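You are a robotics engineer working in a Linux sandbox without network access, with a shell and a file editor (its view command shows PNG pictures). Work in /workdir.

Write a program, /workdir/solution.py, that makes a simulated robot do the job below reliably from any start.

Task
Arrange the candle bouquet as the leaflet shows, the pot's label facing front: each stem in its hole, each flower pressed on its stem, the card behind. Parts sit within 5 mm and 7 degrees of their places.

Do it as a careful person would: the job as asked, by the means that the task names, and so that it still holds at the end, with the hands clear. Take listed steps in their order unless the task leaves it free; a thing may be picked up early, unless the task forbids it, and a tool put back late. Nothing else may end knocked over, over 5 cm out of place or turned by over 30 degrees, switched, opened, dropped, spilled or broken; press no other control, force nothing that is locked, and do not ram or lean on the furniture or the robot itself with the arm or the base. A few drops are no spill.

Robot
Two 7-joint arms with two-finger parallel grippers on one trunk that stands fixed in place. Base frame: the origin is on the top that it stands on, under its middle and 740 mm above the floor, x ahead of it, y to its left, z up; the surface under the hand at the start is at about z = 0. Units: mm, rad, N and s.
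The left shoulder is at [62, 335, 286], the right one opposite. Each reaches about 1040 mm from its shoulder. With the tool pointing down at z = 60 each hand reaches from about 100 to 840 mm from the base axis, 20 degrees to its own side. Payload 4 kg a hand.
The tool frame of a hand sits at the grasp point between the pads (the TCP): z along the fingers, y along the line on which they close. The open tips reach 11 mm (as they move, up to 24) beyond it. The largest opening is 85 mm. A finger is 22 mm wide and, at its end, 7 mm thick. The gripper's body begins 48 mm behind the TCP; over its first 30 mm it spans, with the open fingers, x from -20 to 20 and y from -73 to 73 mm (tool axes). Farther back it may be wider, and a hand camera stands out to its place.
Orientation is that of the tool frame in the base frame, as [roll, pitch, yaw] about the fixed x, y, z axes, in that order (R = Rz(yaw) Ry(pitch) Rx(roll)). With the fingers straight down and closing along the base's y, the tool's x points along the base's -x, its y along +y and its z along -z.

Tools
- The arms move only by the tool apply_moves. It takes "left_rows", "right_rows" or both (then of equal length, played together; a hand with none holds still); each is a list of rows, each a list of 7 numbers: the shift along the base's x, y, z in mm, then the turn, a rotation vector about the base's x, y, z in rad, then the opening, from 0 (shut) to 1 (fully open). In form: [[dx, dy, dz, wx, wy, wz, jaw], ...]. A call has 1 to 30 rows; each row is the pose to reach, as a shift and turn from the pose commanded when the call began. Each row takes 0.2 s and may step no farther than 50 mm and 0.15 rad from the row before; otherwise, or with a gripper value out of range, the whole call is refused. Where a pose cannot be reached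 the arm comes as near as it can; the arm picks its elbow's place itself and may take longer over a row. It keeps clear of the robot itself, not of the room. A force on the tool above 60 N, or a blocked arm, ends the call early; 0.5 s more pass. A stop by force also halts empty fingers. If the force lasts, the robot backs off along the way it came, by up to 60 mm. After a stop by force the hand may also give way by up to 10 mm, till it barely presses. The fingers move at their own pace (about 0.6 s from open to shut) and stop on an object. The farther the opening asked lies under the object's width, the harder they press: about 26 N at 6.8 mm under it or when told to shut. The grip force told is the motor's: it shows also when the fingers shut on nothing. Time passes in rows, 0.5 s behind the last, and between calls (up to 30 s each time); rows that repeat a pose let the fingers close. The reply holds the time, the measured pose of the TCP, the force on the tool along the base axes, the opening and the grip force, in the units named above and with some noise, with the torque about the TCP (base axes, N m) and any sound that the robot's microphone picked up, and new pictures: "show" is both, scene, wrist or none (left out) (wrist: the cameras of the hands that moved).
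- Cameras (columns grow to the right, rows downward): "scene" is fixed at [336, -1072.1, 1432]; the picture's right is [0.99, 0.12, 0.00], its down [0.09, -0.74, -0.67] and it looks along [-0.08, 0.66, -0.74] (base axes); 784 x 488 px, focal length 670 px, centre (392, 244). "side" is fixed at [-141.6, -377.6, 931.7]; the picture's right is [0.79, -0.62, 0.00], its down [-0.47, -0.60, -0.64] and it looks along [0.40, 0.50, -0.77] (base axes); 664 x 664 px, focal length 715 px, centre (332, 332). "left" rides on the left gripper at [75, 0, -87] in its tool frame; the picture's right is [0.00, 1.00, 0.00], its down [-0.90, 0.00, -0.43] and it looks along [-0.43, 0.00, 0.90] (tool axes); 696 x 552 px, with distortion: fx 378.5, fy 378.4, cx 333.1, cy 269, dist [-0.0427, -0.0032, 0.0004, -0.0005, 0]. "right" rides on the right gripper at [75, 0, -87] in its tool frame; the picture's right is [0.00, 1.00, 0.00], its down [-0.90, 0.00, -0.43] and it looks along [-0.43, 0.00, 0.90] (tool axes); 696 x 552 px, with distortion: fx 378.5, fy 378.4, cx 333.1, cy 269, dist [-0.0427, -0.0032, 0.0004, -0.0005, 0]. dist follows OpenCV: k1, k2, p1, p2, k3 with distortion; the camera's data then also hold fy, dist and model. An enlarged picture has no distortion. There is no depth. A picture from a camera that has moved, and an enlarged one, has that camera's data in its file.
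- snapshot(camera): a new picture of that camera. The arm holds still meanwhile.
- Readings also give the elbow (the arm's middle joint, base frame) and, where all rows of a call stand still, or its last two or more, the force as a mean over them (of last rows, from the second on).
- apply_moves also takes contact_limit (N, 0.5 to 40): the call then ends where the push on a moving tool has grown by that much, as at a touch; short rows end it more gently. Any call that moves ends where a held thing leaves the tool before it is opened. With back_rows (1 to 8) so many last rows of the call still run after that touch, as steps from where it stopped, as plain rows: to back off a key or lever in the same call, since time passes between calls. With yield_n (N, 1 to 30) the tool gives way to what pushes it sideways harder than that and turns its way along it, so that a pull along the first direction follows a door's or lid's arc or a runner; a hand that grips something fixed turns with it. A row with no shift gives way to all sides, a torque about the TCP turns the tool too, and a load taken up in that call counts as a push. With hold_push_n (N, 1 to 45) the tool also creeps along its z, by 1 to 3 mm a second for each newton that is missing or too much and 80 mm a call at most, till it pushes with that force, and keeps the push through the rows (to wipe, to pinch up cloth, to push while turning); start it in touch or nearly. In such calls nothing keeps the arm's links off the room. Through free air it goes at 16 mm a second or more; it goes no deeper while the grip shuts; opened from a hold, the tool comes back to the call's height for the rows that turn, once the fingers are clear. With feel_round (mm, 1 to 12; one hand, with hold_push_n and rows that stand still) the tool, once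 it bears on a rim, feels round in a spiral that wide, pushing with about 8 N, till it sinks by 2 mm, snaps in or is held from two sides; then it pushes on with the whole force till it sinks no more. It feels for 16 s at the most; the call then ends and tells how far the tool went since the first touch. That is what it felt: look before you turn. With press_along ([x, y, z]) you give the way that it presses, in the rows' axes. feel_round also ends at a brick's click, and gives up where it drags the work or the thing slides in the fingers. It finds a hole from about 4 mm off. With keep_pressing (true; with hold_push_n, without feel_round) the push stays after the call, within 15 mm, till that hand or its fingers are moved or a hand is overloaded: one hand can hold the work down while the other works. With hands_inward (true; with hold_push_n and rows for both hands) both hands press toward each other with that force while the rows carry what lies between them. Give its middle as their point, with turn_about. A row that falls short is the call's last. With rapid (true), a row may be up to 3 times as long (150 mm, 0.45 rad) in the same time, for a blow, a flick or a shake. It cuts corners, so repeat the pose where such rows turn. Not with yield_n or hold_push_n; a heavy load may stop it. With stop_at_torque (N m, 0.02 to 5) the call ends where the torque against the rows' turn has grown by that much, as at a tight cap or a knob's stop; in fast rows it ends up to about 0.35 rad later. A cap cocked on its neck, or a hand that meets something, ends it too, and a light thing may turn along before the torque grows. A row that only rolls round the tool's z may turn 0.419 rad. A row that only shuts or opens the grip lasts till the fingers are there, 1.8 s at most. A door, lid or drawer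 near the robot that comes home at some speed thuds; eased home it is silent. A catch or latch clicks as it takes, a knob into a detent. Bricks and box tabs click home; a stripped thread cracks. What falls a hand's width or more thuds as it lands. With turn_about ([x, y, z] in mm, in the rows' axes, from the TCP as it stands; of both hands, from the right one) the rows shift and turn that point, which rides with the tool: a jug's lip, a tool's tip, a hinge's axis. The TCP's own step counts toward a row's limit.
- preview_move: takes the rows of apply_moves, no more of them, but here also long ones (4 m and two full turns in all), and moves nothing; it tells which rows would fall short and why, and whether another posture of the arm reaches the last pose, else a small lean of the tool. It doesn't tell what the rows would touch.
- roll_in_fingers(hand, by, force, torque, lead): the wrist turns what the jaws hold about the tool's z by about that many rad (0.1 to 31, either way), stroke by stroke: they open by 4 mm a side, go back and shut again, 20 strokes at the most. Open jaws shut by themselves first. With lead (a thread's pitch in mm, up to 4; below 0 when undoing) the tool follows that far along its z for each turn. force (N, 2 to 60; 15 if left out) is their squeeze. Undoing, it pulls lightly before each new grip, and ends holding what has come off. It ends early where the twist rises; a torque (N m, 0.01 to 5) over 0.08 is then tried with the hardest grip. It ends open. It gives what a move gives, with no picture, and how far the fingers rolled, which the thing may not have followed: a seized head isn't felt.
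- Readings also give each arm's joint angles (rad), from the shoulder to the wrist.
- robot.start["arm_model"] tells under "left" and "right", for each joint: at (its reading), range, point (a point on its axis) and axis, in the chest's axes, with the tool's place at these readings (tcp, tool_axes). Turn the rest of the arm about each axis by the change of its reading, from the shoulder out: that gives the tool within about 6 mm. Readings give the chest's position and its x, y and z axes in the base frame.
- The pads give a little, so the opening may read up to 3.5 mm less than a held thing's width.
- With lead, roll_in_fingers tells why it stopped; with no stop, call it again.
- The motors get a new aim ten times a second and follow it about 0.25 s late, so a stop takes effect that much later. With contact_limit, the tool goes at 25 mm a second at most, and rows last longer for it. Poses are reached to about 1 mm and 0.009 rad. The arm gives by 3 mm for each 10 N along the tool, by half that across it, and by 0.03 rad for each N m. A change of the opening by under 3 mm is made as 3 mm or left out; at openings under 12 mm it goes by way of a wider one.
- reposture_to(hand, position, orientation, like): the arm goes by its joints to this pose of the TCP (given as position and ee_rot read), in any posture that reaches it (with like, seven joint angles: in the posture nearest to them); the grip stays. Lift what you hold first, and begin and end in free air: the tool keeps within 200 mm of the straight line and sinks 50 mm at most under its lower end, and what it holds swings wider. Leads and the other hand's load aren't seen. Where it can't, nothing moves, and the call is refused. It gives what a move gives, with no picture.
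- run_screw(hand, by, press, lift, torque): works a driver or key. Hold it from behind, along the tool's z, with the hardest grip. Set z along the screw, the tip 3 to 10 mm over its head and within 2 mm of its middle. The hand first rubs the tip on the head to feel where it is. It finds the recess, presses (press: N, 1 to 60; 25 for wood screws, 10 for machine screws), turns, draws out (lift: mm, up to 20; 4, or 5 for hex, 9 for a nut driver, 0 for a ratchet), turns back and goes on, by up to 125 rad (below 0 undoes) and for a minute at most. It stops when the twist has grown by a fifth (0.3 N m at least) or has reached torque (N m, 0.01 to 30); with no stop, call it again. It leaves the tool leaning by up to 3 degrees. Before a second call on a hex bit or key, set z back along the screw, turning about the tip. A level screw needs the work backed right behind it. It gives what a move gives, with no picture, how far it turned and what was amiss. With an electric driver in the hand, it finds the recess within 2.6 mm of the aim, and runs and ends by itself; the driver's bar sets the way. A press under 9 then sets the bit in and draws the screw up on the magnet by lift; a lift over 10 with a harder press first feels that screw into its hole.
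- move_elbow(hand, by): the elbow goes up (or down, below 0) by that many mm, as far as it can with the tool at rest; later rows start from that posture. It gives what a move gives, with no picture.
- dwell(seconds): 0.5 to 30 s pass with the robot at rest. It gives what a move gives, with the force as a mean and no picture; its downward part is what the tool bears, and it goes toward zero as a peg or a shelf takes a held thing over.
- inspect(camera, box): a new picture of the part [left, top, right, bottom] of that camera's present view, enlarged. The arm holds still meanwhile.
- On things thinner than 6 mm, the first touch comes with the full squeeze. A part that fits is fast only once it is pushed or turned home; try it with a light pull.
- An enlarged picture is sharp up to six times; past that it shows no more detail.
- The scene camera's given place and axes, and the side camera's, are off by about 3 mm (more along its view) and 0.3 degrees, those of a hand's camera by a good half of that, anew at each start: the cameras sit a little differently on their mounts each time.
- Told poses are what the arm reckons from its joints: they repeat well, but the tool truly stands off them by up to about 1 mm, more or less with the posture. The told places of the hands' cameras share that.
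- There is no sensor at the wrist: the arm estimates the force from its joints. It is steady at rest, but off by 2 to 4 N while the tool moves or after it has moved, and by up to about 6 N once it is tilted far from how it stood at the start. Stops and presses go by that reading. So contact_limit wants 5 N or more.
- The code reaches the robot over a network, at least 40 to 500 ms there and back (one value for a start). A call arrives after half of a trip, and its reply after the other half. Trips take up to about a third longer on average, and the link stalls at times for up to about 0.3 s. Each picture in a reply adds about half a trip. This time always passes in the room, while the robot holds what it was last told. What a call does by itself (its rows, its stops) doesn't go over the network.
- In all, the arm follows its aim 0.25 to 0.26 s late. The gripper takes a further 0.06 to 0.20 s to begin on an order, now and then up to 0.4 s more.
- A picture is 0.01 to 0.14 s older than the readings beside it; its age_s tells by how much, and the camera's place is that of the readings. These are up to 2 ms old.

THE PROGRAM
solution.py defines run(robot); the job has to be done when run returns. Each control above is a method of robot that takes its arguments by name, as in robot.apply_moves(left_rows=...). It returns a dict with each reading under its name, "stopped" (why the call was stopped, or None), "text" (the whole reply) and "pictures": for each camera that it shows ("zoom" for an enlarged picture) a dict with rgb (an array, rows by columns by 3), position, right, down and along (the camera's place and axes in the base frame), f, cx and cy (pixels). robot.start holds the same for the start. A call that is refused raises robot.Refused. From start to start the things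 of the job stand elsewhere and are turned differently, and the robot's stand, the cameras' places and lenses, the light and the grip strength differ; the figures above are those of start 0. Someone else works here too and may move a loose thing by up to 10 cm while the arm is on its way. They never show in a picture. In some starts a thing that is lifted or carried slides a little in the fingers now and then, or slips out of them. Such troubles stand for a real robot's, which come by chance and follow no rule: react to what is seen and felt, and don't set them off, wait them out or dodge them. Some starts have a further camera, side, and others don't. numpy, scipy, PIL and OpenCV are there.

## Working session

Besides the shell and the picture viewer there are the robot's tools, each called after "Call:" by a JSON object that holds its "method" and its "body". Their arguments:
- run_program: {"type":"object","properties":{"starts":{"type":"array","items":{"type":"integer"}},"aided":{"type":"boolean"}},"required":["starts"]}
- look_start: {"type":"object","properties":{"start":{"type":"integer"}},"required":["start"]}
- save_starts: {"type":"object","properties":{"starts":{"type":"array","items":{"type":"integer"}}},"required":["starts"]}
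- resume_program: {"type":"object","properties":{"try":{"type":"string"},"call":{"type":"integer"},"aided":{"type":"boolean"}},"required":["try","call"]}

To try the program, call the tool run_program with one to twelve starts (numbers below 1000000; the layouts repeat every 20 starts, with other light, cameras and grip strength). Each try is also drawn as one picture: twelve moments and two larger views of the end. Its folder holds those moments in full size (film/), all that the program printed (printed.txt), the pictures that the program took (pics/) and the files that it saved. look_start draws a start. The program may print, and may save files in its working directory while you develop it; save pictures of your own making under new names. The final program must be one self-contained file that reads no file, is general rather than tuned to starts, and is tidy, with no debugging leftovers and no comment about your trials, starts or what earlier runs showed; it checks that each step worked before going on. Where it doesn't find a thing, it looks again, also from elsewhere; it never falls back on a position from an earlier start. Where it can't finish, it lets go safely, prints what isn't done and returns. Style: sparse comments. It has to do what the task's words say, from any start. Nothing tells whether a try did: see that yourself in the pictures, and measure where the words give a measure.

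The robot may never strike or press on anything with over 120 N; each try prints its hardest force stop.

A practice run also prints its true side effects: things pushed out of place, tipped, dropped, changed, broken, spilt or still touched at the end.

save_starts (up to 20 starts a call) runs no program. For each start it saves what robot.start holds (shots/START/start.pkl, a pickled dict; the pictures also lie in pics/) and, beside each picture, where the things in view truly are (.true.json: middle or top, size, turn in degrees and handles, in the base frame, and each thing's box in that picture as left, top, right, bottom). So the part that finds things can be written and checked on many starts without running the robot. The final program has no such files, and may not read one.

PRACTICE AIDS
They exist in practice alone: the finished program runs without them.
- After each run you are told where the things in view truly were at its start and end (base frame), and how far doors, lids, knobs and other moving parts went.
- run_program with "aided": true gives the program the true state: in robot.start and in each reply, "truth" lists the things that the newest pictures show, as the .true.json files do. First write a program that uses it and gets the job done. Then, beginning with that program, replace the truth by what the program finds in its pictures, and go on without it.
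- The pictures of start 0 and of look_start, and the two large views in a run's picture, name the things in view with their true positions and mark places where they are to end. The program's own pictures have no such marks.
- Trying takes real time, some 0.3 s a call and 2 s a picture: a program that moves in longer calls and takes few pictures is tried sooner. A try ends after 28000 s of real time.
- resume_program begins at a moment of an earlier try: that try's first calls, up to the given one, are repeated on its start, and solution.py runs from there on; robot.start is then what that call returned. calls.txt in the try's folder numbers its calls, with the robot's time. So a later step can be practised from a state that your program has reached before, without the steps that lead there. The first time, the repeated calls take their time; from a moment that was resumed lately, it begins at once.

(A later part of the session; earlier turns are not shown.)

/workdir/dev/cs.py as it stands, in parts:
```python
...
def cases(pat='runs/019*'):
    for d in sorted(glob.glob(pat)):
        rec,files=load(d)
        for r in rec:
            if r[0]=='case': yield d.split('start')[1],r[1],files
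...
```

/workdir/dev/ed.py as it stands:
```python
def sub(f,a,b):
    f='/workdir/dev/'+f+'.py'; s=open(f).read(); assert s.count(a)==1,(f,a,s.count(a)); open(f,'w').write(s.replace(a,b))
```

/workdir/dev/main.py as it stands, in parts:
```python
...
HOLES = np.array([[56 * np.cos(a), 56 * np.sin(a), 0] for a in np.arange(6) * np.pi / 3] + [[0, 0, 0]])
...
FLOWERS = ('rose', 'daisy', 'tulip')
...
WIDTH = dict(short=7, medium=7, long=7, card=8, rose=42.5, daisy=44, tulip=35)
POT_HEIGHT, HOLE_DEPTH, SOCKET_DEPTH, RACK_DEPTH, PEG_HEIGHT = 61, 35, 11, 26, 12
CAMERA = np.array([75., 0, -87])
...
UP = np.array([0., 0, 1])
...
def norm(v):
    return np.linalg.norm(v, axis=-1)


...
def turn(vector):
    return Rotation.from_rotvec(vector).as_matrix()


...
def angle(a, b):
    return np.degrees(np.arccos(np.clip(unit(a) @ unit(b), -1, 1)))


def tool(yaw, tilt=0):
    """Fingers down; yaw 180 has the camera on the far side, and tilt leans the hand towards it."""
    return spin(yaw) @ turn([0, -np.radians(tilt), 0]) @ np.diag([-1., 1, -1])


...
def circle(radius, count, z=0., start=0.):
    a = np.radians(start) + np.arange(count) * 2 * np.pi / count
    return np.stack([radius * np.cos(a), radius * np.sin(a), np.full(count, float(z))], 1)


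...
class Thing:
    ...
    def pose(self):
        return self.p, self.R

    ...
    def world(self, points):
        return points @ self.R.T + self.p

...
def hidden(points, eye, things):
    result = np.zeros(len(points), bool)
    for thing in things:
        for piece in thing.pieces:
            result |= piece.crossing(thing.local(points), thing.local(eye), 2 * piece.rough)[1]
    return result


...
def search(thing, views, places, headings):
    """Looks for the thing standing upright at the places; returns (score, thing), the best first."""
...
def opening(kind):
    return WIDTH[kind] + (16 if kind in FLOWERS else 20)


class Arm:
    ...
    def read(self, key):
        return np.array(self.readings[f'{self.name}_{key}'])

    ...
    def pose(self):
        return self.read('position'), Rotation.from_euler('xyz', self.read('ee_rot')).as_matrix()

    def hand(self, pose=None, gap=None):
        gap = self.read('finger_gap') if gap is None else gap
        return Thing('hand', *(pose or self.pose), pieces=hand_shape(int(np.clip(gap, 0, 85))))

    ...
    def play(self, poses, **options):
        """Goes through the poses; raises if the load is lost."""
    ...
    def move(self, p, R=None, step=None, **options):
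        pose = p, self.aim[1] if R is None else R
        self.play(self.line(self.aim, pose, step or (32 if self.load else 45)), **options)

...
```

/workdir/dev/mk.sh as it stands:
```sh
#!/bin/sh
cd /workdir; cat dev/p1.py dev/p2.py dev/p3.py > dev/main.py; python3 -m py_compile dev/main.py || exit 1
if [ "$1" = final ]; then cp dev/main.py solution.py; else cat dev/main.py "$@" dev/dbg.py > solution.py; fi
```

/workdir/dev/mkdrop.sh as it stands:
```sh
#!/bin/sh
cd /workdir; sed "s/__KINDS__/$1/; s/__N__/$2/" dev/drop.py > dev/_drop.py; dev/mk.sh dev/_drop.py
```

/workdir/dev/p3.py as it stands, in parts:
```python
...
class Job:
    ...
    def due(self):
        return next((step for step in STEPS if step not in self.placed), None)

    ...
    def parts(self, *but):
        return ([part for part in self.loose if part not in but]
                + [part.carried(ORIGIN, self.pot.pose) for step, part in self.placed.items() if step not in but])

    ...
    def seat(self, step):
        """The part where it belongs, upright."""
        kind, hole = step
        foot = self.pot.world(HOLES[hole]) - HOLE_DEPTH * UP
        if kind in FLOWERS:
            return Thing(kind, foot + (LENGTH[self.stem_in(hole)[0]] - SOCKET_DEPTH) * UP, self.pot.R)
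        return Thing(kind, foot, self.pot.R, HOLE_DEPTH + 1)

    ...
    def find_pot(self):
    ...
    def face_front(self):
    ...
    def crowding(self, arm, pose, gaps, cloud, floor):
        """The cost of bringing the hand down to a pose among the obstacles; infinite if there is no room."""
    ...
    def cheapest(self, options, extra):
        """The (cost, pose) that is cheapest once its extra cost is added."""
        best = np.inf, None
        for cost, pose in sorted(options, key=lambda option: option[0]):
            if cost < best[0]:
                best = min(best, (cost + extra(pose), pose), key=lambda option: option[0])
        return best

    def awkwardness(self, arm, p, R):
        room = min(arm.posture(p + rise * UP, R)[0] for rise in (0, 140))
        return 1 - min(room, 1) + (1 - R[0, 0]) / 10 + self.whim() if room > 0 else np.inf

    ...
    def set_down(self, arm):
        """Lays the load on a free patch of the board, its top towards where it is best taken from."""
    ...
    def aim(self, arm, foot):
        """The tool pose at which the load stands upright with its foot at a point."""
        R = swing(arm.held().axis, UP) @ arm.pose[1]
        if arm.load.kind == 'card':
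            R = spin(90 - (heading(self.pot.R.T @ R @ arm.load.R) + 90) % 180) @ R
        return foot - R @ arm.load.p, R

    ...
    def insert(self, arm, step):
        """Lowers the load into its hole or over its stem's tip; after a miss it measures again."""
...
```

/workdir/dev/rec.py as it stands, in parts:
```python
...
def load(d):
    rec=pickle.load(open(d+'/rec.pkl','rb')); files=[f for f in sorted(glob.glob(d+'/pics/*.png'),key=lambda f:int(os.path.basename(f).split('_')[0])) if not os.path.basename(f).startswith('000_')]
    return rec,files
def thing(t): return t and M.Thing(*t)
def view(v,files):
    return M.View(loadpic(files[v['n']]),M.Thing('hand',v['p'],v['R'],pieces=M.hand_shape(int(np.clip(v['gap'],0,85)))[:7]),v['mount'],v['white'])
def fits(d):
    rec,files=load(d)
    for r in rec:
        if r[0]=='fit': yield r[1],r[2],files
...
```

```bash
cd /workdir; cat dev/rec.py
```

```text
import sys; sys.path.insert(0,'dev')
from common import *
import pickle, main as M
def load(d):
    rec=pickle.load(open(d+'/rec.pkl','rb')); files=[f for f in sorted(glob.glob(d+'/pics/*.png'),key=lambda f:int(os.path.basename(f).split('_')[0])) if not os.path.basename(f).startswith('000_')]
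    return rec,files
def thing(t): return t and M.Thing(*t)
def view(v,files):
    return M.View(loadpic(files[v['n']]),M.Thing('hand',v['p'],v['R'],pieces=M.hand_shape(int(np.clip(v['gap'],0,85)))[:7]),v['mount'],v['white'])
def fits(d):
    rec,files=load(d)
    for r in rec:
        if r[0]=='fit': yield r[1],r[2],files
def refit(f,files,**over):
    vs=[view(v,files) for v in f['views']]; f={**f,**over}; others=[thing(o) for o in f['others']]
    t,m=M.fit(thing(f['thing']),vs,others,f['play'],f['pivot'],f['frame'],**f['k'])
    return t,m,vs,others
def show(f,files,t=None,text=''):
    ims=[]
    for v in f['views']:
        im=draw(M,view(v,files),t or thing(f['out']),[thing(o) for o in f['others']])
        cv2.putText(im,f"{text} {f['thing'][0]} pic{v['n']} m{np.max(f['match']):.2f}",(5,25),0,.8,(255,255,255),2); ims.append(im)
    return ims
if __name__=='__main__':
    import re
    ims=[]
    for d in sys.argv[3:]:
        for tag,f,files in fits(d):
            if re.search(sys.argv[1],f"{tag} {f['thing'][0]} pic{f['views'][-1]['n']} "): ims+=show(f,files,text=d.split('start')[1]+' '+tag)
    cols=int(sys.argv[2]); print(len(ims)); mont(ims[:cols*(cols)],cols,w=min(696,1560//cols))
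```

```bash
cd /workdir; OMP_NUM_THREADS=1 python3 dev/rec.py 'check_load long' 2 runs/022_start39
```

```text
4
```

View /workdir/dev/m.png

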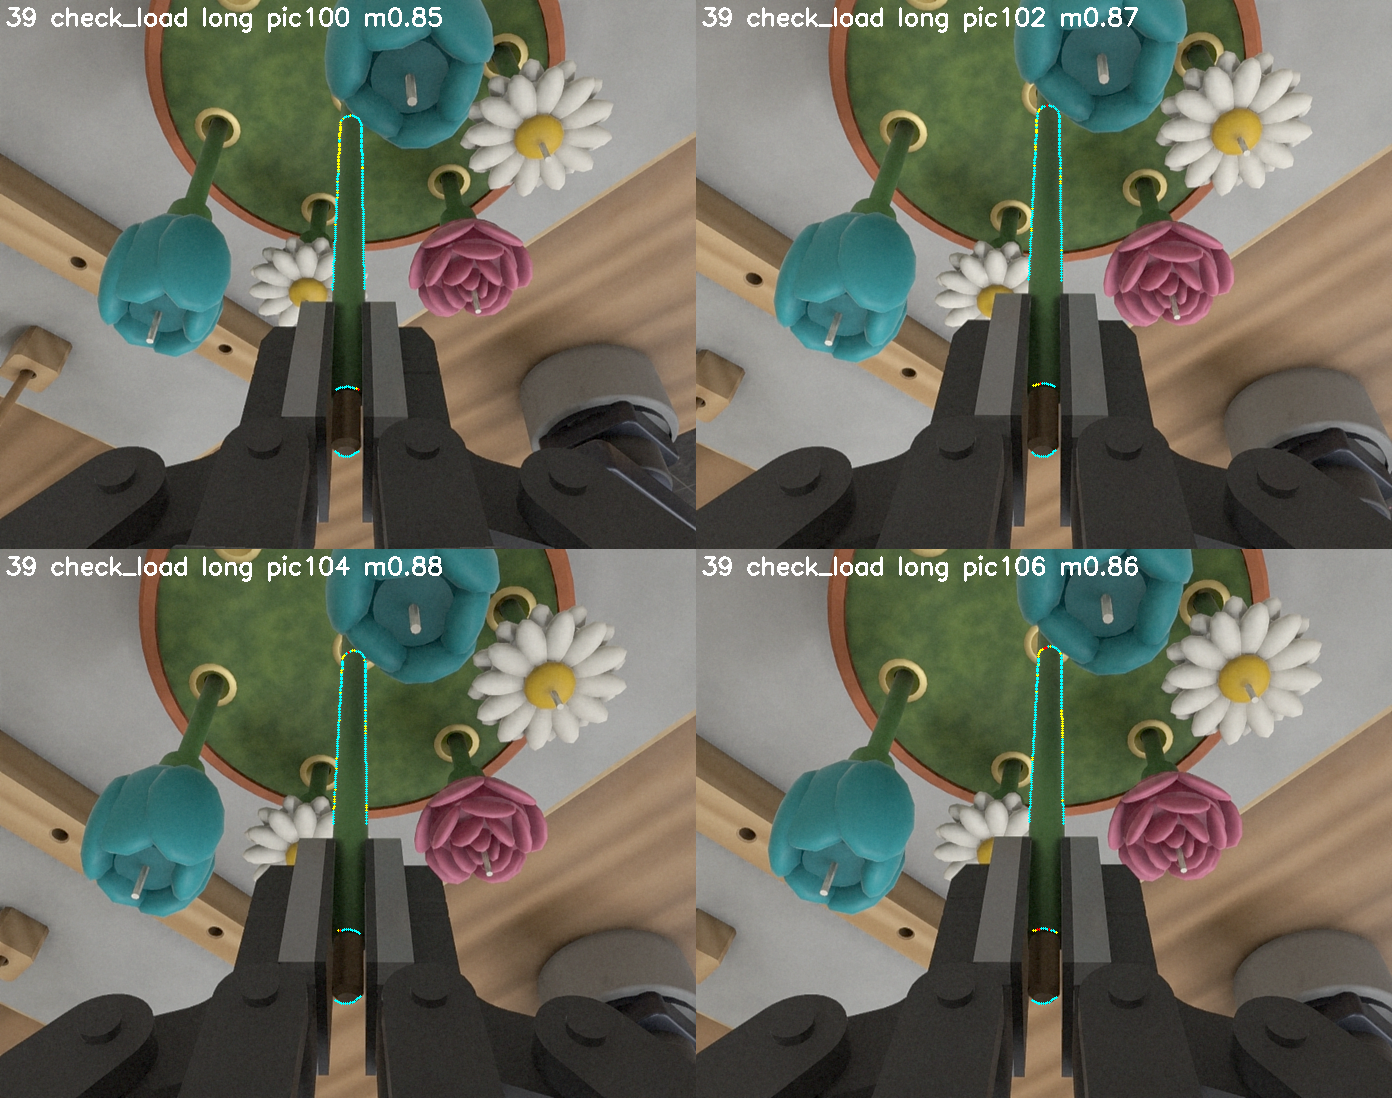

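```bash
cd /workdir/dev; python3 - <<'E'
import sys; sys.path.insert(0,'/workdir/dev')
from ed import sub
sub('p3','''        gaps = WIDTH[seat.kind], opening(seat.kind)
        return self.cheapest(options, lambda pose: self.crowding(arm, pose, gaps, cloud, self.floor))
''','''        gaps, parts = (WIDTH[seat.kind], opening(seat.kind)), self.parts()
        mouth = seat.world(circle(9, 6, SOCKET_DEPTH + 1 if seat.kind in FLOWERS else HOLE_DEPTH + 5))

        def extra(pose):
            blind = hidden(mouth, pose[0] + pose[1] @ CAMERA + 40 * UP, parts).mean()
            return 3 * blind + self.crowding(arm, pose, gaps, cloud, self.floor)
        return self.cheapest(options, extra)
''')
sub('p3','''view, [], [1, .8, 3, 2, 4, 1], *view.hand.pose)''','''view, self.parts(), [1, .8, 3, 2, 4, 1], *view.hand.pose)''')
sub('p3','''            for arm in sorted(self.arms, key=lambda arm: arm.side * pot.R[1, 0]):
''','''            for arm in sorted((arm for arm in self.arms if not arm.load), key=lambda arm: arm.side * pot.R[1, 0]):
''')
sub('p3','''        self.find_pot()
        self.face_front()
        step = self.due()
        for arm in self.arms:
            if arm.load and (self.failures[step] % 2 == 0 or arm.load.kind != step[0]):
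                self.set_down(arm)
''','''        self.find_pot()
        step = self.due()
        for arm in self.arms:
            if arm.load and (self.failures[step] % 3 == 0 or arm.load.kind != step[0]):
                self.set_down(arm)
        self.face_front()
''')
sub('p3','''            for yaw, lean in product(range(0, 360, 90), (0 * way, across, -across, -way)):
                R = turn(.5 * np.cross(UP, lean)) @ tool(yaw + np.degrees(np.arctan2(way[1], way[0])))
                p = start + 3 * lean - 24 * R[:, 2]
''','''            for yaw, aside, lean in product(range(0, 360, 90), (0 * way, across, -across, -way), (0, .25, .5)):
                R = turn(lean * np.cross(UP, aside)) @ tool(yaw + np.degrees(np.arctan2(way[1], way[0])))
                p = start + (4 if yaw % 180 == 0 else 8) * aside - 24 * R[:, 2]
''')
sub('p3','''                options.append((self.awkwardness(arm, p, R) - room / 15, ((p, R), length * way)))
''','''                cost = self.awkwardness(arm, p, R) + lean + norm(aside) / 2 - room / 15
                options.append((cost, ((p, R), length * way)))
''')
E
cd ..; dev/mk.sh; cat > dev/addcase.py <<'E'
import sys; sys.path.insert(0,'dev')
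from rec import *
C=pickle.load(open('dev/cases.pkl','rb'))
for d in sys.argv[1:]:
    rec,files=load(d); sv=[r for r in rec if r[0]=='survey'][0]; pot=sv[2]; seen=[]
    for i,r in enumerate(rec):
        if r[0]=='hunt' and r[1]=='look_closely':
            fs=[]
            for q in rec[i+1:]:
                if q[0]!='fit' or q[1]!='look_closely': break
                fs.append(q[2])
            f=max(fs[-4:],key=lambda f:f['match']); t=thing(f['out'])
            if f['match']<.6 or any(M.norm(t.middle-s)<8 for s in seen): continue
            seen.append(t.middle); c=dict(r[2]); c.update(pot=pot,board=np.append(pot[1][:2],pot[1][2]-61),truth=f['truth'])
            C.append((d[5:8]+'/'+d.split('start')[1],c,f['out']))
pickle.dump(C,open('dev/cases.pkl','wb')); print(len(C))
E
python3 dev/addcase.py runs/022_start3[678] runs/021_start38; sed -i 's/{s:5}/{s:7}/' dev/h4.py; OMP_NUM_THREADS=1 timeout 550 python3 dev/h4.py short medium long | grep -v ' 0 \['
```

```text
52
11     long     95 [  2 103   9]     l   inf               | r  28.2 t 5 g 90 h106 2s
4      long     90 [ 65 106   4]     l  24.5 t 0 g 90 h 24 | r  24.2 t 0 g 90 h 24 2s
6      long     90 [-17  98   4]     l   inf               | r  29.9 t12 g 78 h108 2s
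7      long     94 [  8 107   8]     l   inf               | r   inf               | push -2.3 (array([-115.,   31.,    0.]), 14) | push -2.6 (array([122.,   0.,   0.]), 14) 4s
8      long     89 [-20  35  64]     l   inf               | r   inf               | push inf None | push inf None 8s
9      long     90 [ 33 114   6]     l  24.2 t 4 g 90 h 24 | r  24.2 t11 g 90 h 38 3s
18.0   long      4 [123 192  65]     l   0.9 t15 g 15 h124 | r   1.2 t11 g 15 h124 20s
11     medium   90 [ 44 112   5]     l  26.1 t13 g 78 h 52 | r   inf               1s
4      medium   90 [54 96  4]        l   inf               | r   inf               | push -2.9 (array([-60.,  35.,   0.]), 0) | push -3.1 (array([ 60., -35.,   0.]), 0) 3s
6      medium   90 [73 61  4]        l   inf               | r   inf               | push -2.7 (array([-26.,  96.,   0.]), 14) | push -2.7 (array([-26.,  96.,   0.]), 14) 2s
7      medium   90 [56 90  4]        l   inf               | r  24.3 t 3 g 90 h 10 1s
8      medium   90 [ 63 111   3]     l   inf               | r   inf               | push -3.6 (array([ 90., -52.,   0.]), 0) | push -3.4 (array([ 90., -52.,   0.]), 0) 1s
022/37 medium   90 [-19  20  27]     l   inf               | r   inf               | push inf None | push inf None 10s
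022/37 medium   90 [-2 18 64]        l   inf               | r   inf               | push inf None | push inf None 10s
022/37 medium   90 [-13  19  51]     l   inf               | r   inf               | push inf None | push inf None 6s
022/37 medium   90 [-31  19  21]     l   inf               | r   inf               | push inf None | push inf None 4s
022/36 short    90 [20 99  1]        l   inf               | r   inf               | push -2.6 (array([-88.,  24.,   0.]), 0) | push -3.1 (array([87., 23.,  0.]), 14) 2s
022/36 short    90 [12 91  3]        l   inf               | r   inf               | push -1.1 (array([-87.,  23.,   0.]), 14) | push inf None 7s
022/37 short    90 [-23 132   4]     l   inf               | r   inf               | push -3.0 (array([-89., -24.,   0.]), 0) | push -3.6 (array([-89., -24.,   0.]), 0) 2s
022/37 short    90 [-33 127   4]     l   inf               | r   inf               | push -3.3 (array([-88., -24.,   0.]), 0) | push -3.9 (array([-88., -24.,   0.]), 0) 2s
022/37 short    90 [-42 120   4]     l   inf               | r   inf               | push -3.8 (array([-87., -23.,   0.]), 0) | push -4.4 (array([-87., -23.,   0.]), 0) 2s
022/37 short    90 [-67 134   4]     l   inf               | r   inf               | push -3.8 (array([-80., -46.,   0.]), 14) | push -3.5 (array([-87., -23.,   0.]), 0) 2s
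022/37 short    90 [-73 126   4]     l  26.0 t11 g102 h 10 | r   inf               1s
022/38 short    90 [-49  68   3]     l   inf               | r   inf               | push inf None | push -1.1 (array([-80., -46.,   0.]), 14) 8s
021/38 short    90 [-50  75   4]     l   inf               | r   inf               | push -1.2 (array([-88., -24.,   0.]), 29) | push -2.2 (array([-88., -24.,   0.]), 14) 4s
```

```bash
cd /workdir; dev/mkdrop.sh "('rose','daisy','tulip')" 2
```

```text
(no output)
```

Call:
{"method": "run_program", "body": {"starts": [40,41,42,43], "aided": true}}

```text
start 40: the program ran to its end; ended at 1045 s after 482 calls; force stops 0; side effects: none; picture: runs/023_start40/film.png
truly, at the start (base frame, mm): long stem middle [438.0, 220.0, 78.0], turned -90.0 degrees; medium stem middle [339.0, 221.0, 63.0], turned -90.0 degrees; medium stem middle [389.0, 221.0, 63.0], turned -90.0 degrees; short stem middle [240.0, 220.0, 48.0], turned -90.0 degrees; short stem middle [190.0, 220.0, 48.0], turned -90.0 degrees; short stem middle [290.0, 220.0, 48.0], turned -90.0 degrees; card pick middle [317.0, 329.0, 98.0], turned -90.0 degrees; wax rose middle [315.0, -270.0, 49.0], turned -90.0 degrees; wax tulip middle [410.0, -270.0, 51.0], turned -90.0 degrees; wax tulip middle [220.0, -175.0, 51.0], turned -90.0 degrees; wax daisy middle [220.0, -270.0, 45.0], turned -90.0 degrees; wax rose middle [410.0, -175.0, 49.0], turned -90.0 degrees; wax daisy middle [315.0, -175.0, 45.0], turned -90.0 degrees; flower pot middle [315.0, 30.0, 44.0], turned -90.0 degrees; bouquet leaflet middle [585.0, 30.0, 133.0], turned -90.0 degrees; pale work board middle [315.0, 30.0, 19.0], turned -90.0 degrees
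truly, at the end (base frame, mm): long stem middle [314.0, 30.0, 103.0], turned -91.0 degrees; medium stem middle [342.0, 79.0, 88.0], turned -92.0 degrees; medium stem middle [342.0, -18.0, 88.0], turned -90.0 degrees; short stem middle [259.0, 30.0, 73.0], turned -92.0 degrees; short stem middle [287.0, -19.0, 73.0], turned -103.0 degrees; short stem middle [286.0, 79.0, 73.0], turned -90.0 degrees; card pick middle [371.0, 29.0, 123.0], turned -90.0 degrees; wax rose middle [311.0, 30.0, 182.0], turned -87.0 degrees; wax tulip middle [339.0, -18.0, 154.0], turned -95.0 degrees; wax tulip middle [341.0, 81.0, 154.0], turned -75.0 degrees; wax daisy middle [287.0, -20.0, 118.0], turned -8.0 degrees; wax rose middle [258.0, 32.0, 122.0], turned -90.0 degrees; wax daisy middle [285.0, 79.0, 118.0], turned -90.0 degrees
DROP ('daisy', 4) 0.11 [320 hover] daisy at hole 4: it slipped out of the fingers
[468 pick] daisy at hole 4: it had to be pushed free
DROP ('tulip', 5) 0.94 [722 hover] tulip at hole 5: it slipped out of the fingers
The bouquet is arranged.
t 1045.4 pics 123 cpu 275 MB 419

start 41: the program ran to its end; ended at 2533 s after 876 calls; force stops 0; side effects: none; picture: runs/023_start41/film.png
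truly, at the start (base frame, mm): long stem middle [438.0, 120.0, 78.0], turned -90.0 degrees; medium stem middle [339.0, 121.0, 63.0], turned -90.0 degrees; medium stem middle [389.0, 121.0, 63.0], turned -90.0 degrees; short stem middle [240.0, 120.0, 48.0], turned -90.0 degrees; short stem middle [190.0, 120.0, 48.0], turned -90.0 degrees; short stem middle [290.0, 120.0, 48.0], turned -90.0 degrees; card pick middle [317.0, 228.0, 98.0], turned -90.0 degrees; wax rose middle [315.0, -370.0, 49.0], turned -90.0 degrees; wax tulip middle [410.0, -370.0, 51.0], turned -90.0 degrees; wax tulip middle [220.0, -275.0, 51.0], turned -90.0 degrees; wax daisy middle [220.0, -370.0, 45.0], turned -90.0 degrees; wax rose middle [410.0, -275.0, 49.0], turned -90.0 degrees; wax daisy middle [315.0, -275.0, 45.0], turned -90.0 degrees; bouquet leaflet middle [585.0, -102.0, 133.0], turned -90.0 degrees; flower pot middle [315.0, -70.0, 44.0], turned -90.0 degrees; pale work board middle [315.0, -70.0, 19.0], turned -90.0 degrees
truly, at the end (base frame, mm): long stem middle [316.0, -71.0, 103.0], turned -82.0 degrees; medium stem middle [342.0, -22.0, 88.0], turned -77.0 degrees; medium stem middle [344.0, -118.0, 88.0], turned -89.0 degrees; short stem middle [286.0, -119.0, 73.0], turned -88.0 degrees; short stem middle [287.0, -21.0, 73.0], turned -81.0 degrees; card pick middle [321.0, 229.0, 97.0], turned -90.0 degrees; wax rose middle [313.0, -116.0, 140.0], turned -4.0 degrees; wax tulip middle [347.0, -118.0, 154.0], turned -105.0 degrees; wax tulip middle [340.0, -24.0, 154.0], turned -175.0 degrees; wax daisy middle [285.0, -119.0, 118.0], turned -94.0 degrees; wax rose middle [258.0, -68.0, 122.0], turned -90.0 degrees; wax daisy middle [289.0, -20.0, 118.0],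 turned -89.0 degrees
DROP ('tulip', 1) 0.17 [415 hover] tulip at hole 1: it slipped out of the fingers
[562 pick] tulip at hole 1: it had to be pushed free
[712 pick] tulip at hole 1: it had to be pushed free
[856 pick] tulip at hole 1: it had to be pushed free
DROP ('rose', 6) 0.84 [1160 hover] rose at hole 6: it slipped out of the fingers
[1360 push_free] rose at hole 6: it cannot be reached
[1606 push_free] rose at hole 6: it cannot be reached
[1741 push_free] rose at hole 6: it cannot be reached
[1884 push_free] rose at hole 6: it cannot be reached
[2087 push_free] rose at hole 6: it cannot be reached
[2270 push_free] rose at hole 6: it cannot be reached
[2500 find_fallen] rose at hole 6: the rose was not found
Not done: rose at hole 6, card at hole 0
t 2532.6 pics 259 cpu 1021 MB 412

start 42: the program ran to its end; ended at 1390 s after 536 calls; force stops 0; side effects: none; picture: runs/023_start42/film.png
truly, at the start (base frame, mm): long stem middle [488.0, 220.0, 78.0], turned -90.0 degrees; medium stem middle [389.0, 221.0, 63.0], turned -90.0 degrees; medium stem middle [439.0, 221.0, 63.0], turned -90.0 degrees; short stem middle [290.0, 220.0, 48.0], turned -90.0 degrees; short stem middle [240.0, 220.0, 48.0], turned -90.0 degrees; short stem middle [340.0, 220.0, 48.0], turned -90.0 degrees; card pick middle [367.0, 328.0, 98.0], turned -90.0 degrees; wax rose middle [365.0, -270.0, 49.0], turned -90.0 degrees; wax tulip middle [460.0, -270.0, 51.0], turned -90.0 degrees; wax tulip middle [270.0, -175.0, 51.0], turned -90.0 degrees; wax daisy middle [270.0, -270.0, 45.0], turned -90.0 degrees; wax rose middle [460.0, -175.0, 49.0], turned -90.0 degrees; wax daisy middle [365.0, -175.0, 45.0], turned -90.0 degrees; flower pot middle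 [365.0, 30.0, 44.0], turned -90.0 degrees; bouquet leaflet middle [635.0, 30.0, 133.0], turned -90.0 degrees; pale work board middle [365.0, 30.0, 19.0], turned -90.0 degrees
truly, at the end (base frame, mm): long stem middle [364.0, 30.0, 103.0], turned -93.0 degrees; medium stem middle [394.0, 79.0, 88.0], turned -81.0 degrees; medium stem middle [392.0, -18.0, 88.0], turned -102.0 degrees; short stem middle [310.0, 30.0, 73.0], turned -90.0 degrees; short stem middle [337.0, -18.0, 73.0], turned -87.0 degrees; short stem middle [337.0, 79.0, 73.0], turned -89.0 degrees; card pick middle [419.0, 29.0, 123.0], turned -90.0 degrees; wax rose middle [362.0, 30.0, 182.0], turned -92.0 degrees; wax tulip middle [391.0, -16.0, 154.0], turned -24.0 degrees; wax tulip middle [395.0, 81.0, 154.0], turned -92.0 degrees; wax daisy middle [337.0, -17.0, 118.0], turned -88.0 degrees; wax rose middle [311.0, 30.0, 122.0], turned 143.0 degrees; wax daisy middle [338.0, 80.0, 118.0], turned -169.0 degrees
DROP ('rose', 3) 0.87 [284 hover] rose at hole 3: it slipped out of the fingers
[472 pick] rose at hole 3: it had to be pushed free
[683 take] daisy at hole 2: the arm was stopped on its way
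DROP ('tulip', 5) 0.71 [1022 hover] tulip at hole 5: it slipped out of the fingers
The bouquet is arranged.
t 1389.9 pics 140 cpu 336 MB 418

start 43: the program ran to its end; ended at 1087 s after 499 calls; force stops 0; side effects: none; picture: runs/023_start43/film.png
truly, at the start (base frame, mm): long stem middle [438.0, 170.0, 78.0], turned -90.0 degrees; medium stem middle [339.0, 171.0, 63.0], turned -90.0 degrees; medium stem middle [389.0, 171.0, 63.0], turned -90.0 degrees; short stem middle [240.0, 170.0, 48.0], turned -90.0 degrees; short stem middle [190.0, 170.0, 48.0], turned -90.0 degrees; short stem middle [290.0, 170.0, 48.0], turned -90.0 degrees; card pick middle [317.0, 278.0, 98.0], turned -90.0 degrees; wax rose middle [315.0, -320.0, 49.0], turned -90.0 degrees; wax tulip middle [410.0, -320.0, 51.0], turned -90.0 degrees; wax tulip middle [220.0, -225.0, 51.0], turned -90.0 degrees; wax daisy middle [220.0, -320.0, 45.0], turned -90.0 degrees; wax rose middle [410.0, -225.0, 49.0], turned -90.0 degrees; wax daisy middle [315.0, -225.0, 45.0], turned -90.0 degrees; bouquet leaflet middle [592.0, -15.0, 133.0], turned -90.0 degrees; flower pot middle [315.0, -20.0, 44.0], turned -90.0 degrees; pale work board middle [315.0, -20.0, 19.0], turned -90.0 degrees
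truly, at the end (base frame, mm): long stem middle [313.0, -20.0, 103.0], turned -90.0 degrees; medium stem middle [344.0, 28.0, 88.0], turned -90.0 degrees; medium stem middle [342.0, -68.0, 88.0], turned -90.0 degrees; short stem middle [258.0, -20.0, 73.0], turned -90.0 degrees; short stem middle [287.0, -69.0, 73.0], turned -95.0 degrees; short stem middle [287.0, 29.0, 73.0], turned -87.0 degrees; card pick middle [373.0, -21.0, 123.0], turned -90.0 degrees; wax rose middle [310.0, -20.0, 182.0], turned -87.0 degrees; wax tulip middle [339.0, -68.0, 154.0], turned -78.0 degrees; wax tulip middle [347.0, 28.0, 154.0], turned 61.0 degrees; wax daisy middle [286.0, -70.0, 118.0], turned 2.0 degrees; wax rose middle [257.0, -20.0, 122.0], turned -93.0 degrees; wax daisy middle [288.0, 30.0, 118.0], turned -87.0 degrees
DROP ('daisy', 4) 0.85 [330 hover] daisy at hole 4: it slipped out of the fingers
[498 hover] daisy at hole 4: it has to be taken another way
DROP ('tulip', 1) 0.07 [720 hover] tulip at hole 1: it slipped out of the fingers
The bouquet is arranged.
t 1087.2 pics 127 cpu 251 MB 419
```

```bash
cd /workdir/runs/; awk '$1>655 && $1<690' 023_start42/log.txt | cut -c1-220 | tail -18; cd ..; cat > dev/lean.py <<'E'
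import sys; sys.path.insert(0,'dev')
from rec import *
for d in sys.argv[1:]:
    F=[f for tag,f,files in fits(d) if tag=='review']
    if len(F)<8: continue
    F=F[-8:]
    if F[0]['thing'][0]!='pot': continue
    s=''
    for f in F[1:]:
        a,b=thing(f['thing']),thing(f['out']); s+=' %s %.1f/%.1f(%.1f)'%(a.kind[0],M.norm((b.middle-a.middle)[:2]),M.norm((np.array(f['truth']['centre'])-a.middle)[:2]),(b.middle-a.middle)[2])
    print(d[5:],s)
E
python3 dev/lean.py runs/02[0-3]_start*
```

```text
 661.5     . r 1 [313.1  27.8 147.3] F [-1.   1.2  0.9] g 42.0 21.2 q [ 0.6  1.   0.2  1.3 -0.8  1.8 -0.4] 
 663.6     . r 7 [313.6  28.1 132.1] F [-1.1  0.1  1.4] g 42.0 20.3 q [ 0.6  1.   0.2  1.3 -0.8  1.7 -0.4] 
 663.6 press ['right', ('rose', 3)]
 664.6     . r 1 [313.7  28.1 132.4] F [-1.   0.   1.6] g 42.0 20.7 q [ 0.6  1.   0.2  1.3 -0.8  1.7 -0.4] 
 666.3     . r 4 [314.3  28.7 128.6] F [-1.1  0.5  8.8] g 42.0 20.3 q [ 0.6  1.   0.2  1.3 -0.8  1.7 -0.4] 
 667.5     . r 2 [314.3  28.7 127.4] F [-0.2  0.9  9.5] g 42.0 21.3 q [ 0.6  1.   0.2  1.3 -0.8  1.7 -0.4] ['heard: snap']
 668.5     . r 1 [314.   28.5 128.1] F [-0.4 -0.7  1.5] g 42.0 20.5 q [ 0.6  1.   0.2  1.3 -0.8  1.7 -0.4] 
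 670.3     . r 3 [314.1  28.4 128. ] F [-0.6 -0.9  1.1] g 58.3 0.0 q [ 0.6  1.   0.2  1.3 -0.8  1.7 -0.4] 
 671.9     . r 4 [314.1  28.5 201.7] F [-1.2 -0.1  0.8] g 58.3 0.1 q [ 0.6  0.9  0.2  1.3 -0.8  1.8 -0.5] 
 671.9   fit check_placed rose pic [65] moved [ 1.1 -0.8 -0. ] tilt 1.7 match 97 err [ 1.  -1.  -0.1] 2 0.4s
 671.9 do [('daisy', 2)]
 671.9 pick [('daisy', 2)]
 671.9 take ['right']
 683.2     . r 20 [334.8 -47.  178.2] F [ 0.5 -0.5  0.9] g 61.2 0.0 q [-0.6  0.8 -1.5  2.5 -0.9 -0.4 -1.5] ['right hand out of reach, approached as far as the arm can: row 16 (row']
 683.2 MISHAP in take the arm was stopped on its way
 683.2 withdraw []
 685.0     . r 5 [335.2 -47.3 272.1] F [ 0.7 -0.7  1.8] g 61.6 0.0 q [-1.1  0.2 -1.7  2.4 -1.   0.4 -1.5] 
 689.9     . r 20 [ 405.2 -290.3  384.4] F [ 1.4 -0.2  0.2] g 61.2 0.0 q [-0.9  0.4 -1.5  1.5  0.4  1.7 -0.6] 
020_start30  r 1.5/1.6(-0.6) d 1.9/1.7(-1.4) d 2.6/2.8(-1.1) t 3.4/3.4(-0.8) t 3.7/3.5(-0.5) r 3.0/3.8(-1.6) c 2.8/1.5(-2.0)
020_start31  r 1.1/1.1(-1.9) d 2.4/3.3(-1.2) d 1.4/0.8(-1.3) t 2.3/1.9(-0.5) t 3.1/2.1(-0.8) r 2.7/2.2(-1.5) c 2.8/3.2(-1.0)
020_start32  r 2.2/1.5(-0.2) d 2.7/2.9(0.6) d 1.3/2.5(0.5) t 2.5/2.8(0.1) t 3.4/2.9(0.3) r 4.2/4.2(-0.6) c 1.8/1.3(0.3)
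020_start33  r 2.9/3.5(0.0) d 0.9/0.6(-0.1) d 2.0/2.4(0.0) t 3.2/4.0(0.3) t 4.1/4.6(0.3) r 4.9/5.6(0.1) c 2.1/2.6(0.3)
020_start34  r 2.0/2.5(-0.2) d 1.8/1.6(-0.6) d 2.0/1.8(-0.3) t 2.4/2.8(-0.1) t 3.8/3.3(-0.2) r 2.1/1.8(-0.5) c 0.9/0.8(-0.5)
020_start35  r 2.4/2.5(-0.9) d 1.5/1.7(-0.4) d 1.0/1.3(-0.3) t 3.1/3.8(0.2) t 3.4/2.2(0.0) r 2.0/2.0(-0.4) c 0.3/3.9(-0.4)
023_start40  r 2.8/2.5(-0.5) d 2.5/2.2(-0.5) d 1.2/1.4(-0.4) t 3.7/3.3(0.1) t 3.8/4.3(-0.1) r 3.8/4.2(-0.2) c 1.1/1.0(-0.3)
023_start42  r 1.9/2.2(0.1) d 2.0/2.4(-0.2) d 2.0/2.2(-0.6) t 3.4/3.8(-0.5) t 4.6/3.7(-0.5) r 3.9/3.0(-0.7) c 2.0/1.9(-0.9)
023_start43  r 2.7/2.7(-0.9) d 1.1/1.5(-0.8) d 2.3/2.2(-0.5) t 3.1/3.1(-0.2) t 4.1/4.6(0.1) r 5.1/5.7(-0.1) c 1.6/1.4(0.0)
```

```bash
cd /workdir/runs/; for d in 020_start30 020_start31 020_start32 020_start33 020_start34 020_start35 023_start40 023_start43; do echo $d; awk '/do \[\(.long/{f=1} /do \[\(.card/{f=0} f' $d/log.txt | grep 'check_placed\|check_load\|snap' | cut -c8-130 | sed 's/ q \[.*//; s/pic \[[0-9]*\] //; s/match [0-9]* //'; done
```

```text
020_start30
  fit check_load long moved [-0.4  0.4 -1.6] tilt 0.5 err [ 1.  -0.1 -1. ] 0 0.2s
  fit check_placed long moved [ 0.  -0.  -0.1] tilt 0.3 err [ 1.3 -0.3 -0. ] 0 0.2s
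  fit check_load rose moved [ 0.6  0.1 -0.2] tilt 1.1 err [-0.5 -0.   0.8] 1 0.3s
  fit check_placed long moved [ 0.1 -0.1 -0.2] tilt 0.5 err [-0.6  0.5  0.4] 0 0.2s
    . r 4 [314.8 -69.5 193.8] F [-1.9  2.4  8.5] g 42.5 21.2
  fit check_placed rose moved [-2.8  0.2  0.1] tilt 1.6 err [-0.3 -0.8  0.2] 2 0.3s
020_start31
  fit check_load long moved [-1.5  2.5  0.1] tilt 1.1 err [-3.   2.3  0.1] 1 0.2s
  fit check_load long moved [-4.1  2.8 -0.3] tilt 1.8 err [-5.   3.3 -0.8] 1 0.2s
  fit check_load long moved [-0.4  1.3 -0.3] tilt 0.9 err [-5.   4.  -0.8] 2 0.2s
  fit check_load long moved [ 0.6 -0.7 -0.6] tilt 0.6 err [-4.   3.7 -2.3] 2 0.2s
  fit check_placed long moved [ 0.2  0.2 -0.1] tilt 0.3 err [-0.7  0.   1.8] 0 0.2s
  fit check_load rose moved [-0.8 -1.7 -0.8] tilt 2.5 err [ 1.2  0.7 -0.1] 2 0.3s
  fit check_placed long moved [ 0.  -0.1 -0.2] tilt 0.3 err [ 0.8 -0.   0.5] 0 0.2s
    . r 2 [366.4 -18.5 193. ] F [-1.  -1.2  6.5] g 41.6 20.4
  fit check_placed rose moved [0.8 1.8 0. ] tilt 1.1 err [1.2 1.2 0.2] 1 0.3s
020_start32
  fit check_load long moved [-1.2 -1.8 -0.8] tilt 0.9 err [-3.  -2.4 -1.4] 0 0.2s
  fit check_placed long moved [-0.   0.1 -0.2] tilt 0.3 err [-1.5  0.   0.9] 0 0.2s
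  fit check_load rose moved [-0.9  0.  -0.9] tilt 2.2 err [ 0.5  0.4 -1.2] 2 0.3s
  fit check_placed long moved [ 0.1  0.1 -0.1] tilt 0.2 err [ 0.3  0.8 -0.3] 0 0.2s
    . r 4 [ 365.3 -169.6  192.5] F [ 0.6 -0.9  7. ] g 42.4 17.9
  fit check_placed rose moved [ 2.9 -0.2  0.1] tilt 1.6 err [-0.3 -0.3 -0.6] 2 0.3s
020_start33
  fit check_load long moved [-0.3  0.3 -1.5] tilt 0.7 err [ 0.3 -1.4 -1. ] 0 0.2s
  fit check_placed long moved [ 0.4  0.4 -0.2] tilt 1.1 err [-0.3 -1.1 -0.4] 2 0.2s
  fit check_load rose moved [-0.  -1.6  0.3] tilt 1.4 err [0.8 0.2 0.1] 2 0.3s
  fit check_placed long moved [-0.1  0.2 -0.2] tilt 1.5 err [-0.5  0.3  0.1] 2 0.2s
    . r 4 [ 315.1 -119.5  193.2] F [0.7 1.4 6.8] g 42.4 18.3
  fit check_placed rose moved [-0.2  2.6  0.1] tilt 1.4 err [ 1.  -0.1 -0.1] 2 0.3s
020_start34
  fit check_load long moved [-0.6 -1.3 -0.9] tilt 1.0 err [ 0.   0.9 -2.4] 0 0.2s
  fit check_placed long moved [-0.2  0.  -0.2] tilt 0.0 err [ 0.3 -0.1 -0.9] 0 0.2s
  fit check_load rose moved [ 1.3  1.  -0.8] tilt 1.3 err [ 0.2 -1.  -1.9] 1 0.3s
  fit check_placed long moved [-0.   0.  -0.2] tilt 0.1 err [-0.2  0.1 -1.3] 0 0.2s
    . r 4 [314.8 -69.2 192. ] F [ 0.6 -0.8  3.7] g 42.3 19.7
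  fit check_placed rose moved [-1.2  0.6  0.1] tilt 0.6 err [-0.7 -0.3 -1.5] 1 0.3s
020_start35
  fit check_load long moved [-0.5 -0.1 -1.1] tilt 0.9 err [ 0.8  0.4 -1.6] 0 0.2s
  fit check_placed long moved [-0.3  0.  -0.1] tilt 0.2 err [ 0.6  0.4 -0. ] 0 0.2s
  fit check_load rose moved [ 0.5  0.1 -0.7] tilt 0.4 err [-0.   0.4 -0.2] 0 0.3s
  fit check_placed long moved [-0.   0.1 -0.2] tilt 0.2 err [-1.   0.5 -0.3] 0 0.2s
    . r 4 [314.5 -69.1 193.6] F [-2.2 -1.1  3.7] g 42.4 19.2
  fit check_placed rose moved [0.  0.8 0.1] tilt 0.4 err [ 0.2  0.2 -0.4] 0 0.3s
023_start40
  fit check_load long moved [-0.7  0.  -2. ] tilt 0.6 err [-0.2  0.  -1.8] 0 0.3s
  fit check_placed long moved [ 0.2  0.1 -0.1] tilt 0.5 err [ 0.5 -0.7  0. ] 1 0.2s
  fit check_load rose moved [-0.6 -1.4 -0. ] tilt 1.6 err [ 1.1  1.  -0.2] 2 0.4s
  fit check_placed long moved [-0.1  0.2 -0.2] tilt 0.4 err [ 0.5  1.3 -0.6] 0 0.3s
    . r 4 [315.8  31.3 192.6] F [ 0.1 -0.6  5.1] g 42.2 18.2
  fit check_placed rose moved [-1.8  0.9  0.1] tilt 1.1 err [ 1.2  1.6 -0.7] 1 0.4s
023_start43
  fit check_load long moved [ 0.1 -0.1 -0.6] tilt 0.6 err [ 0.1  1.9 -0.5] 0 0.2s
  fit check_placed long moved [-0.4 -0.1 -0.1] tilt 0.7 err [0.2 0.9 0.2] 0 0.2s
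  fit check_load rose moved [ 3.1 -0.2 -0.3] tilt 6.1 err [-1.  -0.7 -0.4] 6 0.4s
  fit check_placed long moved [ 0.3 -0.1 -0.2] tilt 0.3 err [-0.2 -1.  -0. ] 0 0.3s
    . r 2 [314.9 -21.1 191.8] F [-0.3  0.3 14.7] g 42.0 17.5
  fit check_placed rose moved [-4.   0.4  0. ] tilt 2.2 err [-0.2 -0.6 -0.3] 2 0.3s
```

```bash
cd /workdir/dev; python3 - <<'E'
import sys; sys.path.insert(0,'/workdir/dev')
from ed import sub
sub('p3','''        arm.move(arm.pose[0] + UP)

''','''        arm.move(arm.pose[0] + UP)
        if step[1] == 6:  # circling centres the stem's foot in its hole, so that the tall rose leans less
            p = np.append(p[:2], arm.aim[0][2])
            arm.play([(p + offset, R) for offset in np.vstack([circle(3, 8), circle(2.3, 8)])] + [(p, R)] * 2)

''')
E
cd ..; dev/mk.sh; cat > dev/scan.py <<'E'
import sys,re,collections
sys.path.insert(0,'dev')
from rec import *
for d in sys.argv[1:]:
    L=open(d+'/log.txt').read().split('\n'); cur=None; hov=collections.Counter(); notes=[]; fmax=0
    for l in L:
        m=re.match(r"\s*([\d.]+) do \[(.*)\]",l)
        if m: cur=m[2]
        if ' hover [' in l: hov[cur]+=1
        if 'MISHAP' in l: notes.append(l.strip()[:60])
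        if 'out of reach' in l: notes.append('reach@'+l.split()[0])
        m=re.search(r'F \[([^\]]*)\]',l)
        if m: fmax=max(fmax,np.linalg.norm(np.array(m[1].split(),float)))
    notes+=[f'{k}x{v}' for k,v in hov.items() if v>1]
    F=list(fits(d)); worst=collections.defaultdict(float); low=collections.defaultdict(lambda:1)
    for tag,f,_ in F:
        if tag in('take','check_load','check_placed','track_pot','review'):
            t=thing(f['out']); low[tag]=min(low[tag],f['match'])
            if f['truth'] and t.kind!='pot':
                e=M.norm(t.middle-f['truth']['centre']); 
                if e>3.2: notes.append(f"{tag}:{t.kind}:pic{f['views'][-1]['n']}:{e:.1f}")
            if tag=='check_load':
                a=thing(f['thing']); s,g=M.norm(t.middle-a.middle),M.angle(t.axis,a.axis)
                if s>3.5 or g>4: notes.append(f'slid {t.kind} {s:.0f}mm {g:.0f}d')
    R=[f for tag,f,_ in F if tag=='review'][-8:]; lean=''
    if len(R)==8 and R[0]['truth']:
        P=np.array(R[0]['truth']['centre'])[:2]
        lean=' '.join('%.1f'%M.norm(np.array(f['truth']['centre'])[:2]-P-M.HOLES[h][:2]) for f,h in zip(R[1:],(3,2,4,1,5,6,0)))
    elif len(R)==8: lean='~'+' '.join('%.1f'%M.norm((thing(f['out']).middle-thing(f['thing']).middle)[:2]) for f in R[1:])
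    print(d[5:],'lean',lean,'F%.0f'%fmax,'low',' '.join('%.2f'%v for v in low.values()),notes)
E
python3 dev/scan.py runs/020_start*
```

```text
020_start30 lean 2.0 2.1 2.5 3.9 4.0 4.1 1.0 F15 low 0.90 0.58 0.65 0.59 0.73 []
020_start31 lean 2.0 2.5 2.1 2.7 3.2 1.4 2.0 F10 low 0.99 0.62 0.75 0.52 0.64 ["('long', 6)x4", 'check_load:long:pic66:3.8', 'check_load:long:pic68:6.0', 'check_load:long:pic70:6.4', 'check_load:long:pic72:5.9']
020_start32 lean 2.2 2.5 2.1 3.0 3.4 4.1 2.2 F13 low 0.99 0.59 0.81 0.62 0.67 ['check_load:long:pic66:4.1']
020_start33 lean 2.2 1.5 2.1 2.7 3.4 4.1 2.2 F8 low 0.96 0.57 0.74 0.56 0.61 []
020_start34 lean 2.0 1.8 2.1 2.1 3.0 1.4 1.4 F10 low 0.98 0.61 0.65 0.60 0.73 []
020_start35 lean 2.8 2.5 2.1 3.0 1.8 1.4 3.0 F13 low 0.97 0.61 0.70 0.56 0.64 ['review:card:pic81:3.7']
```

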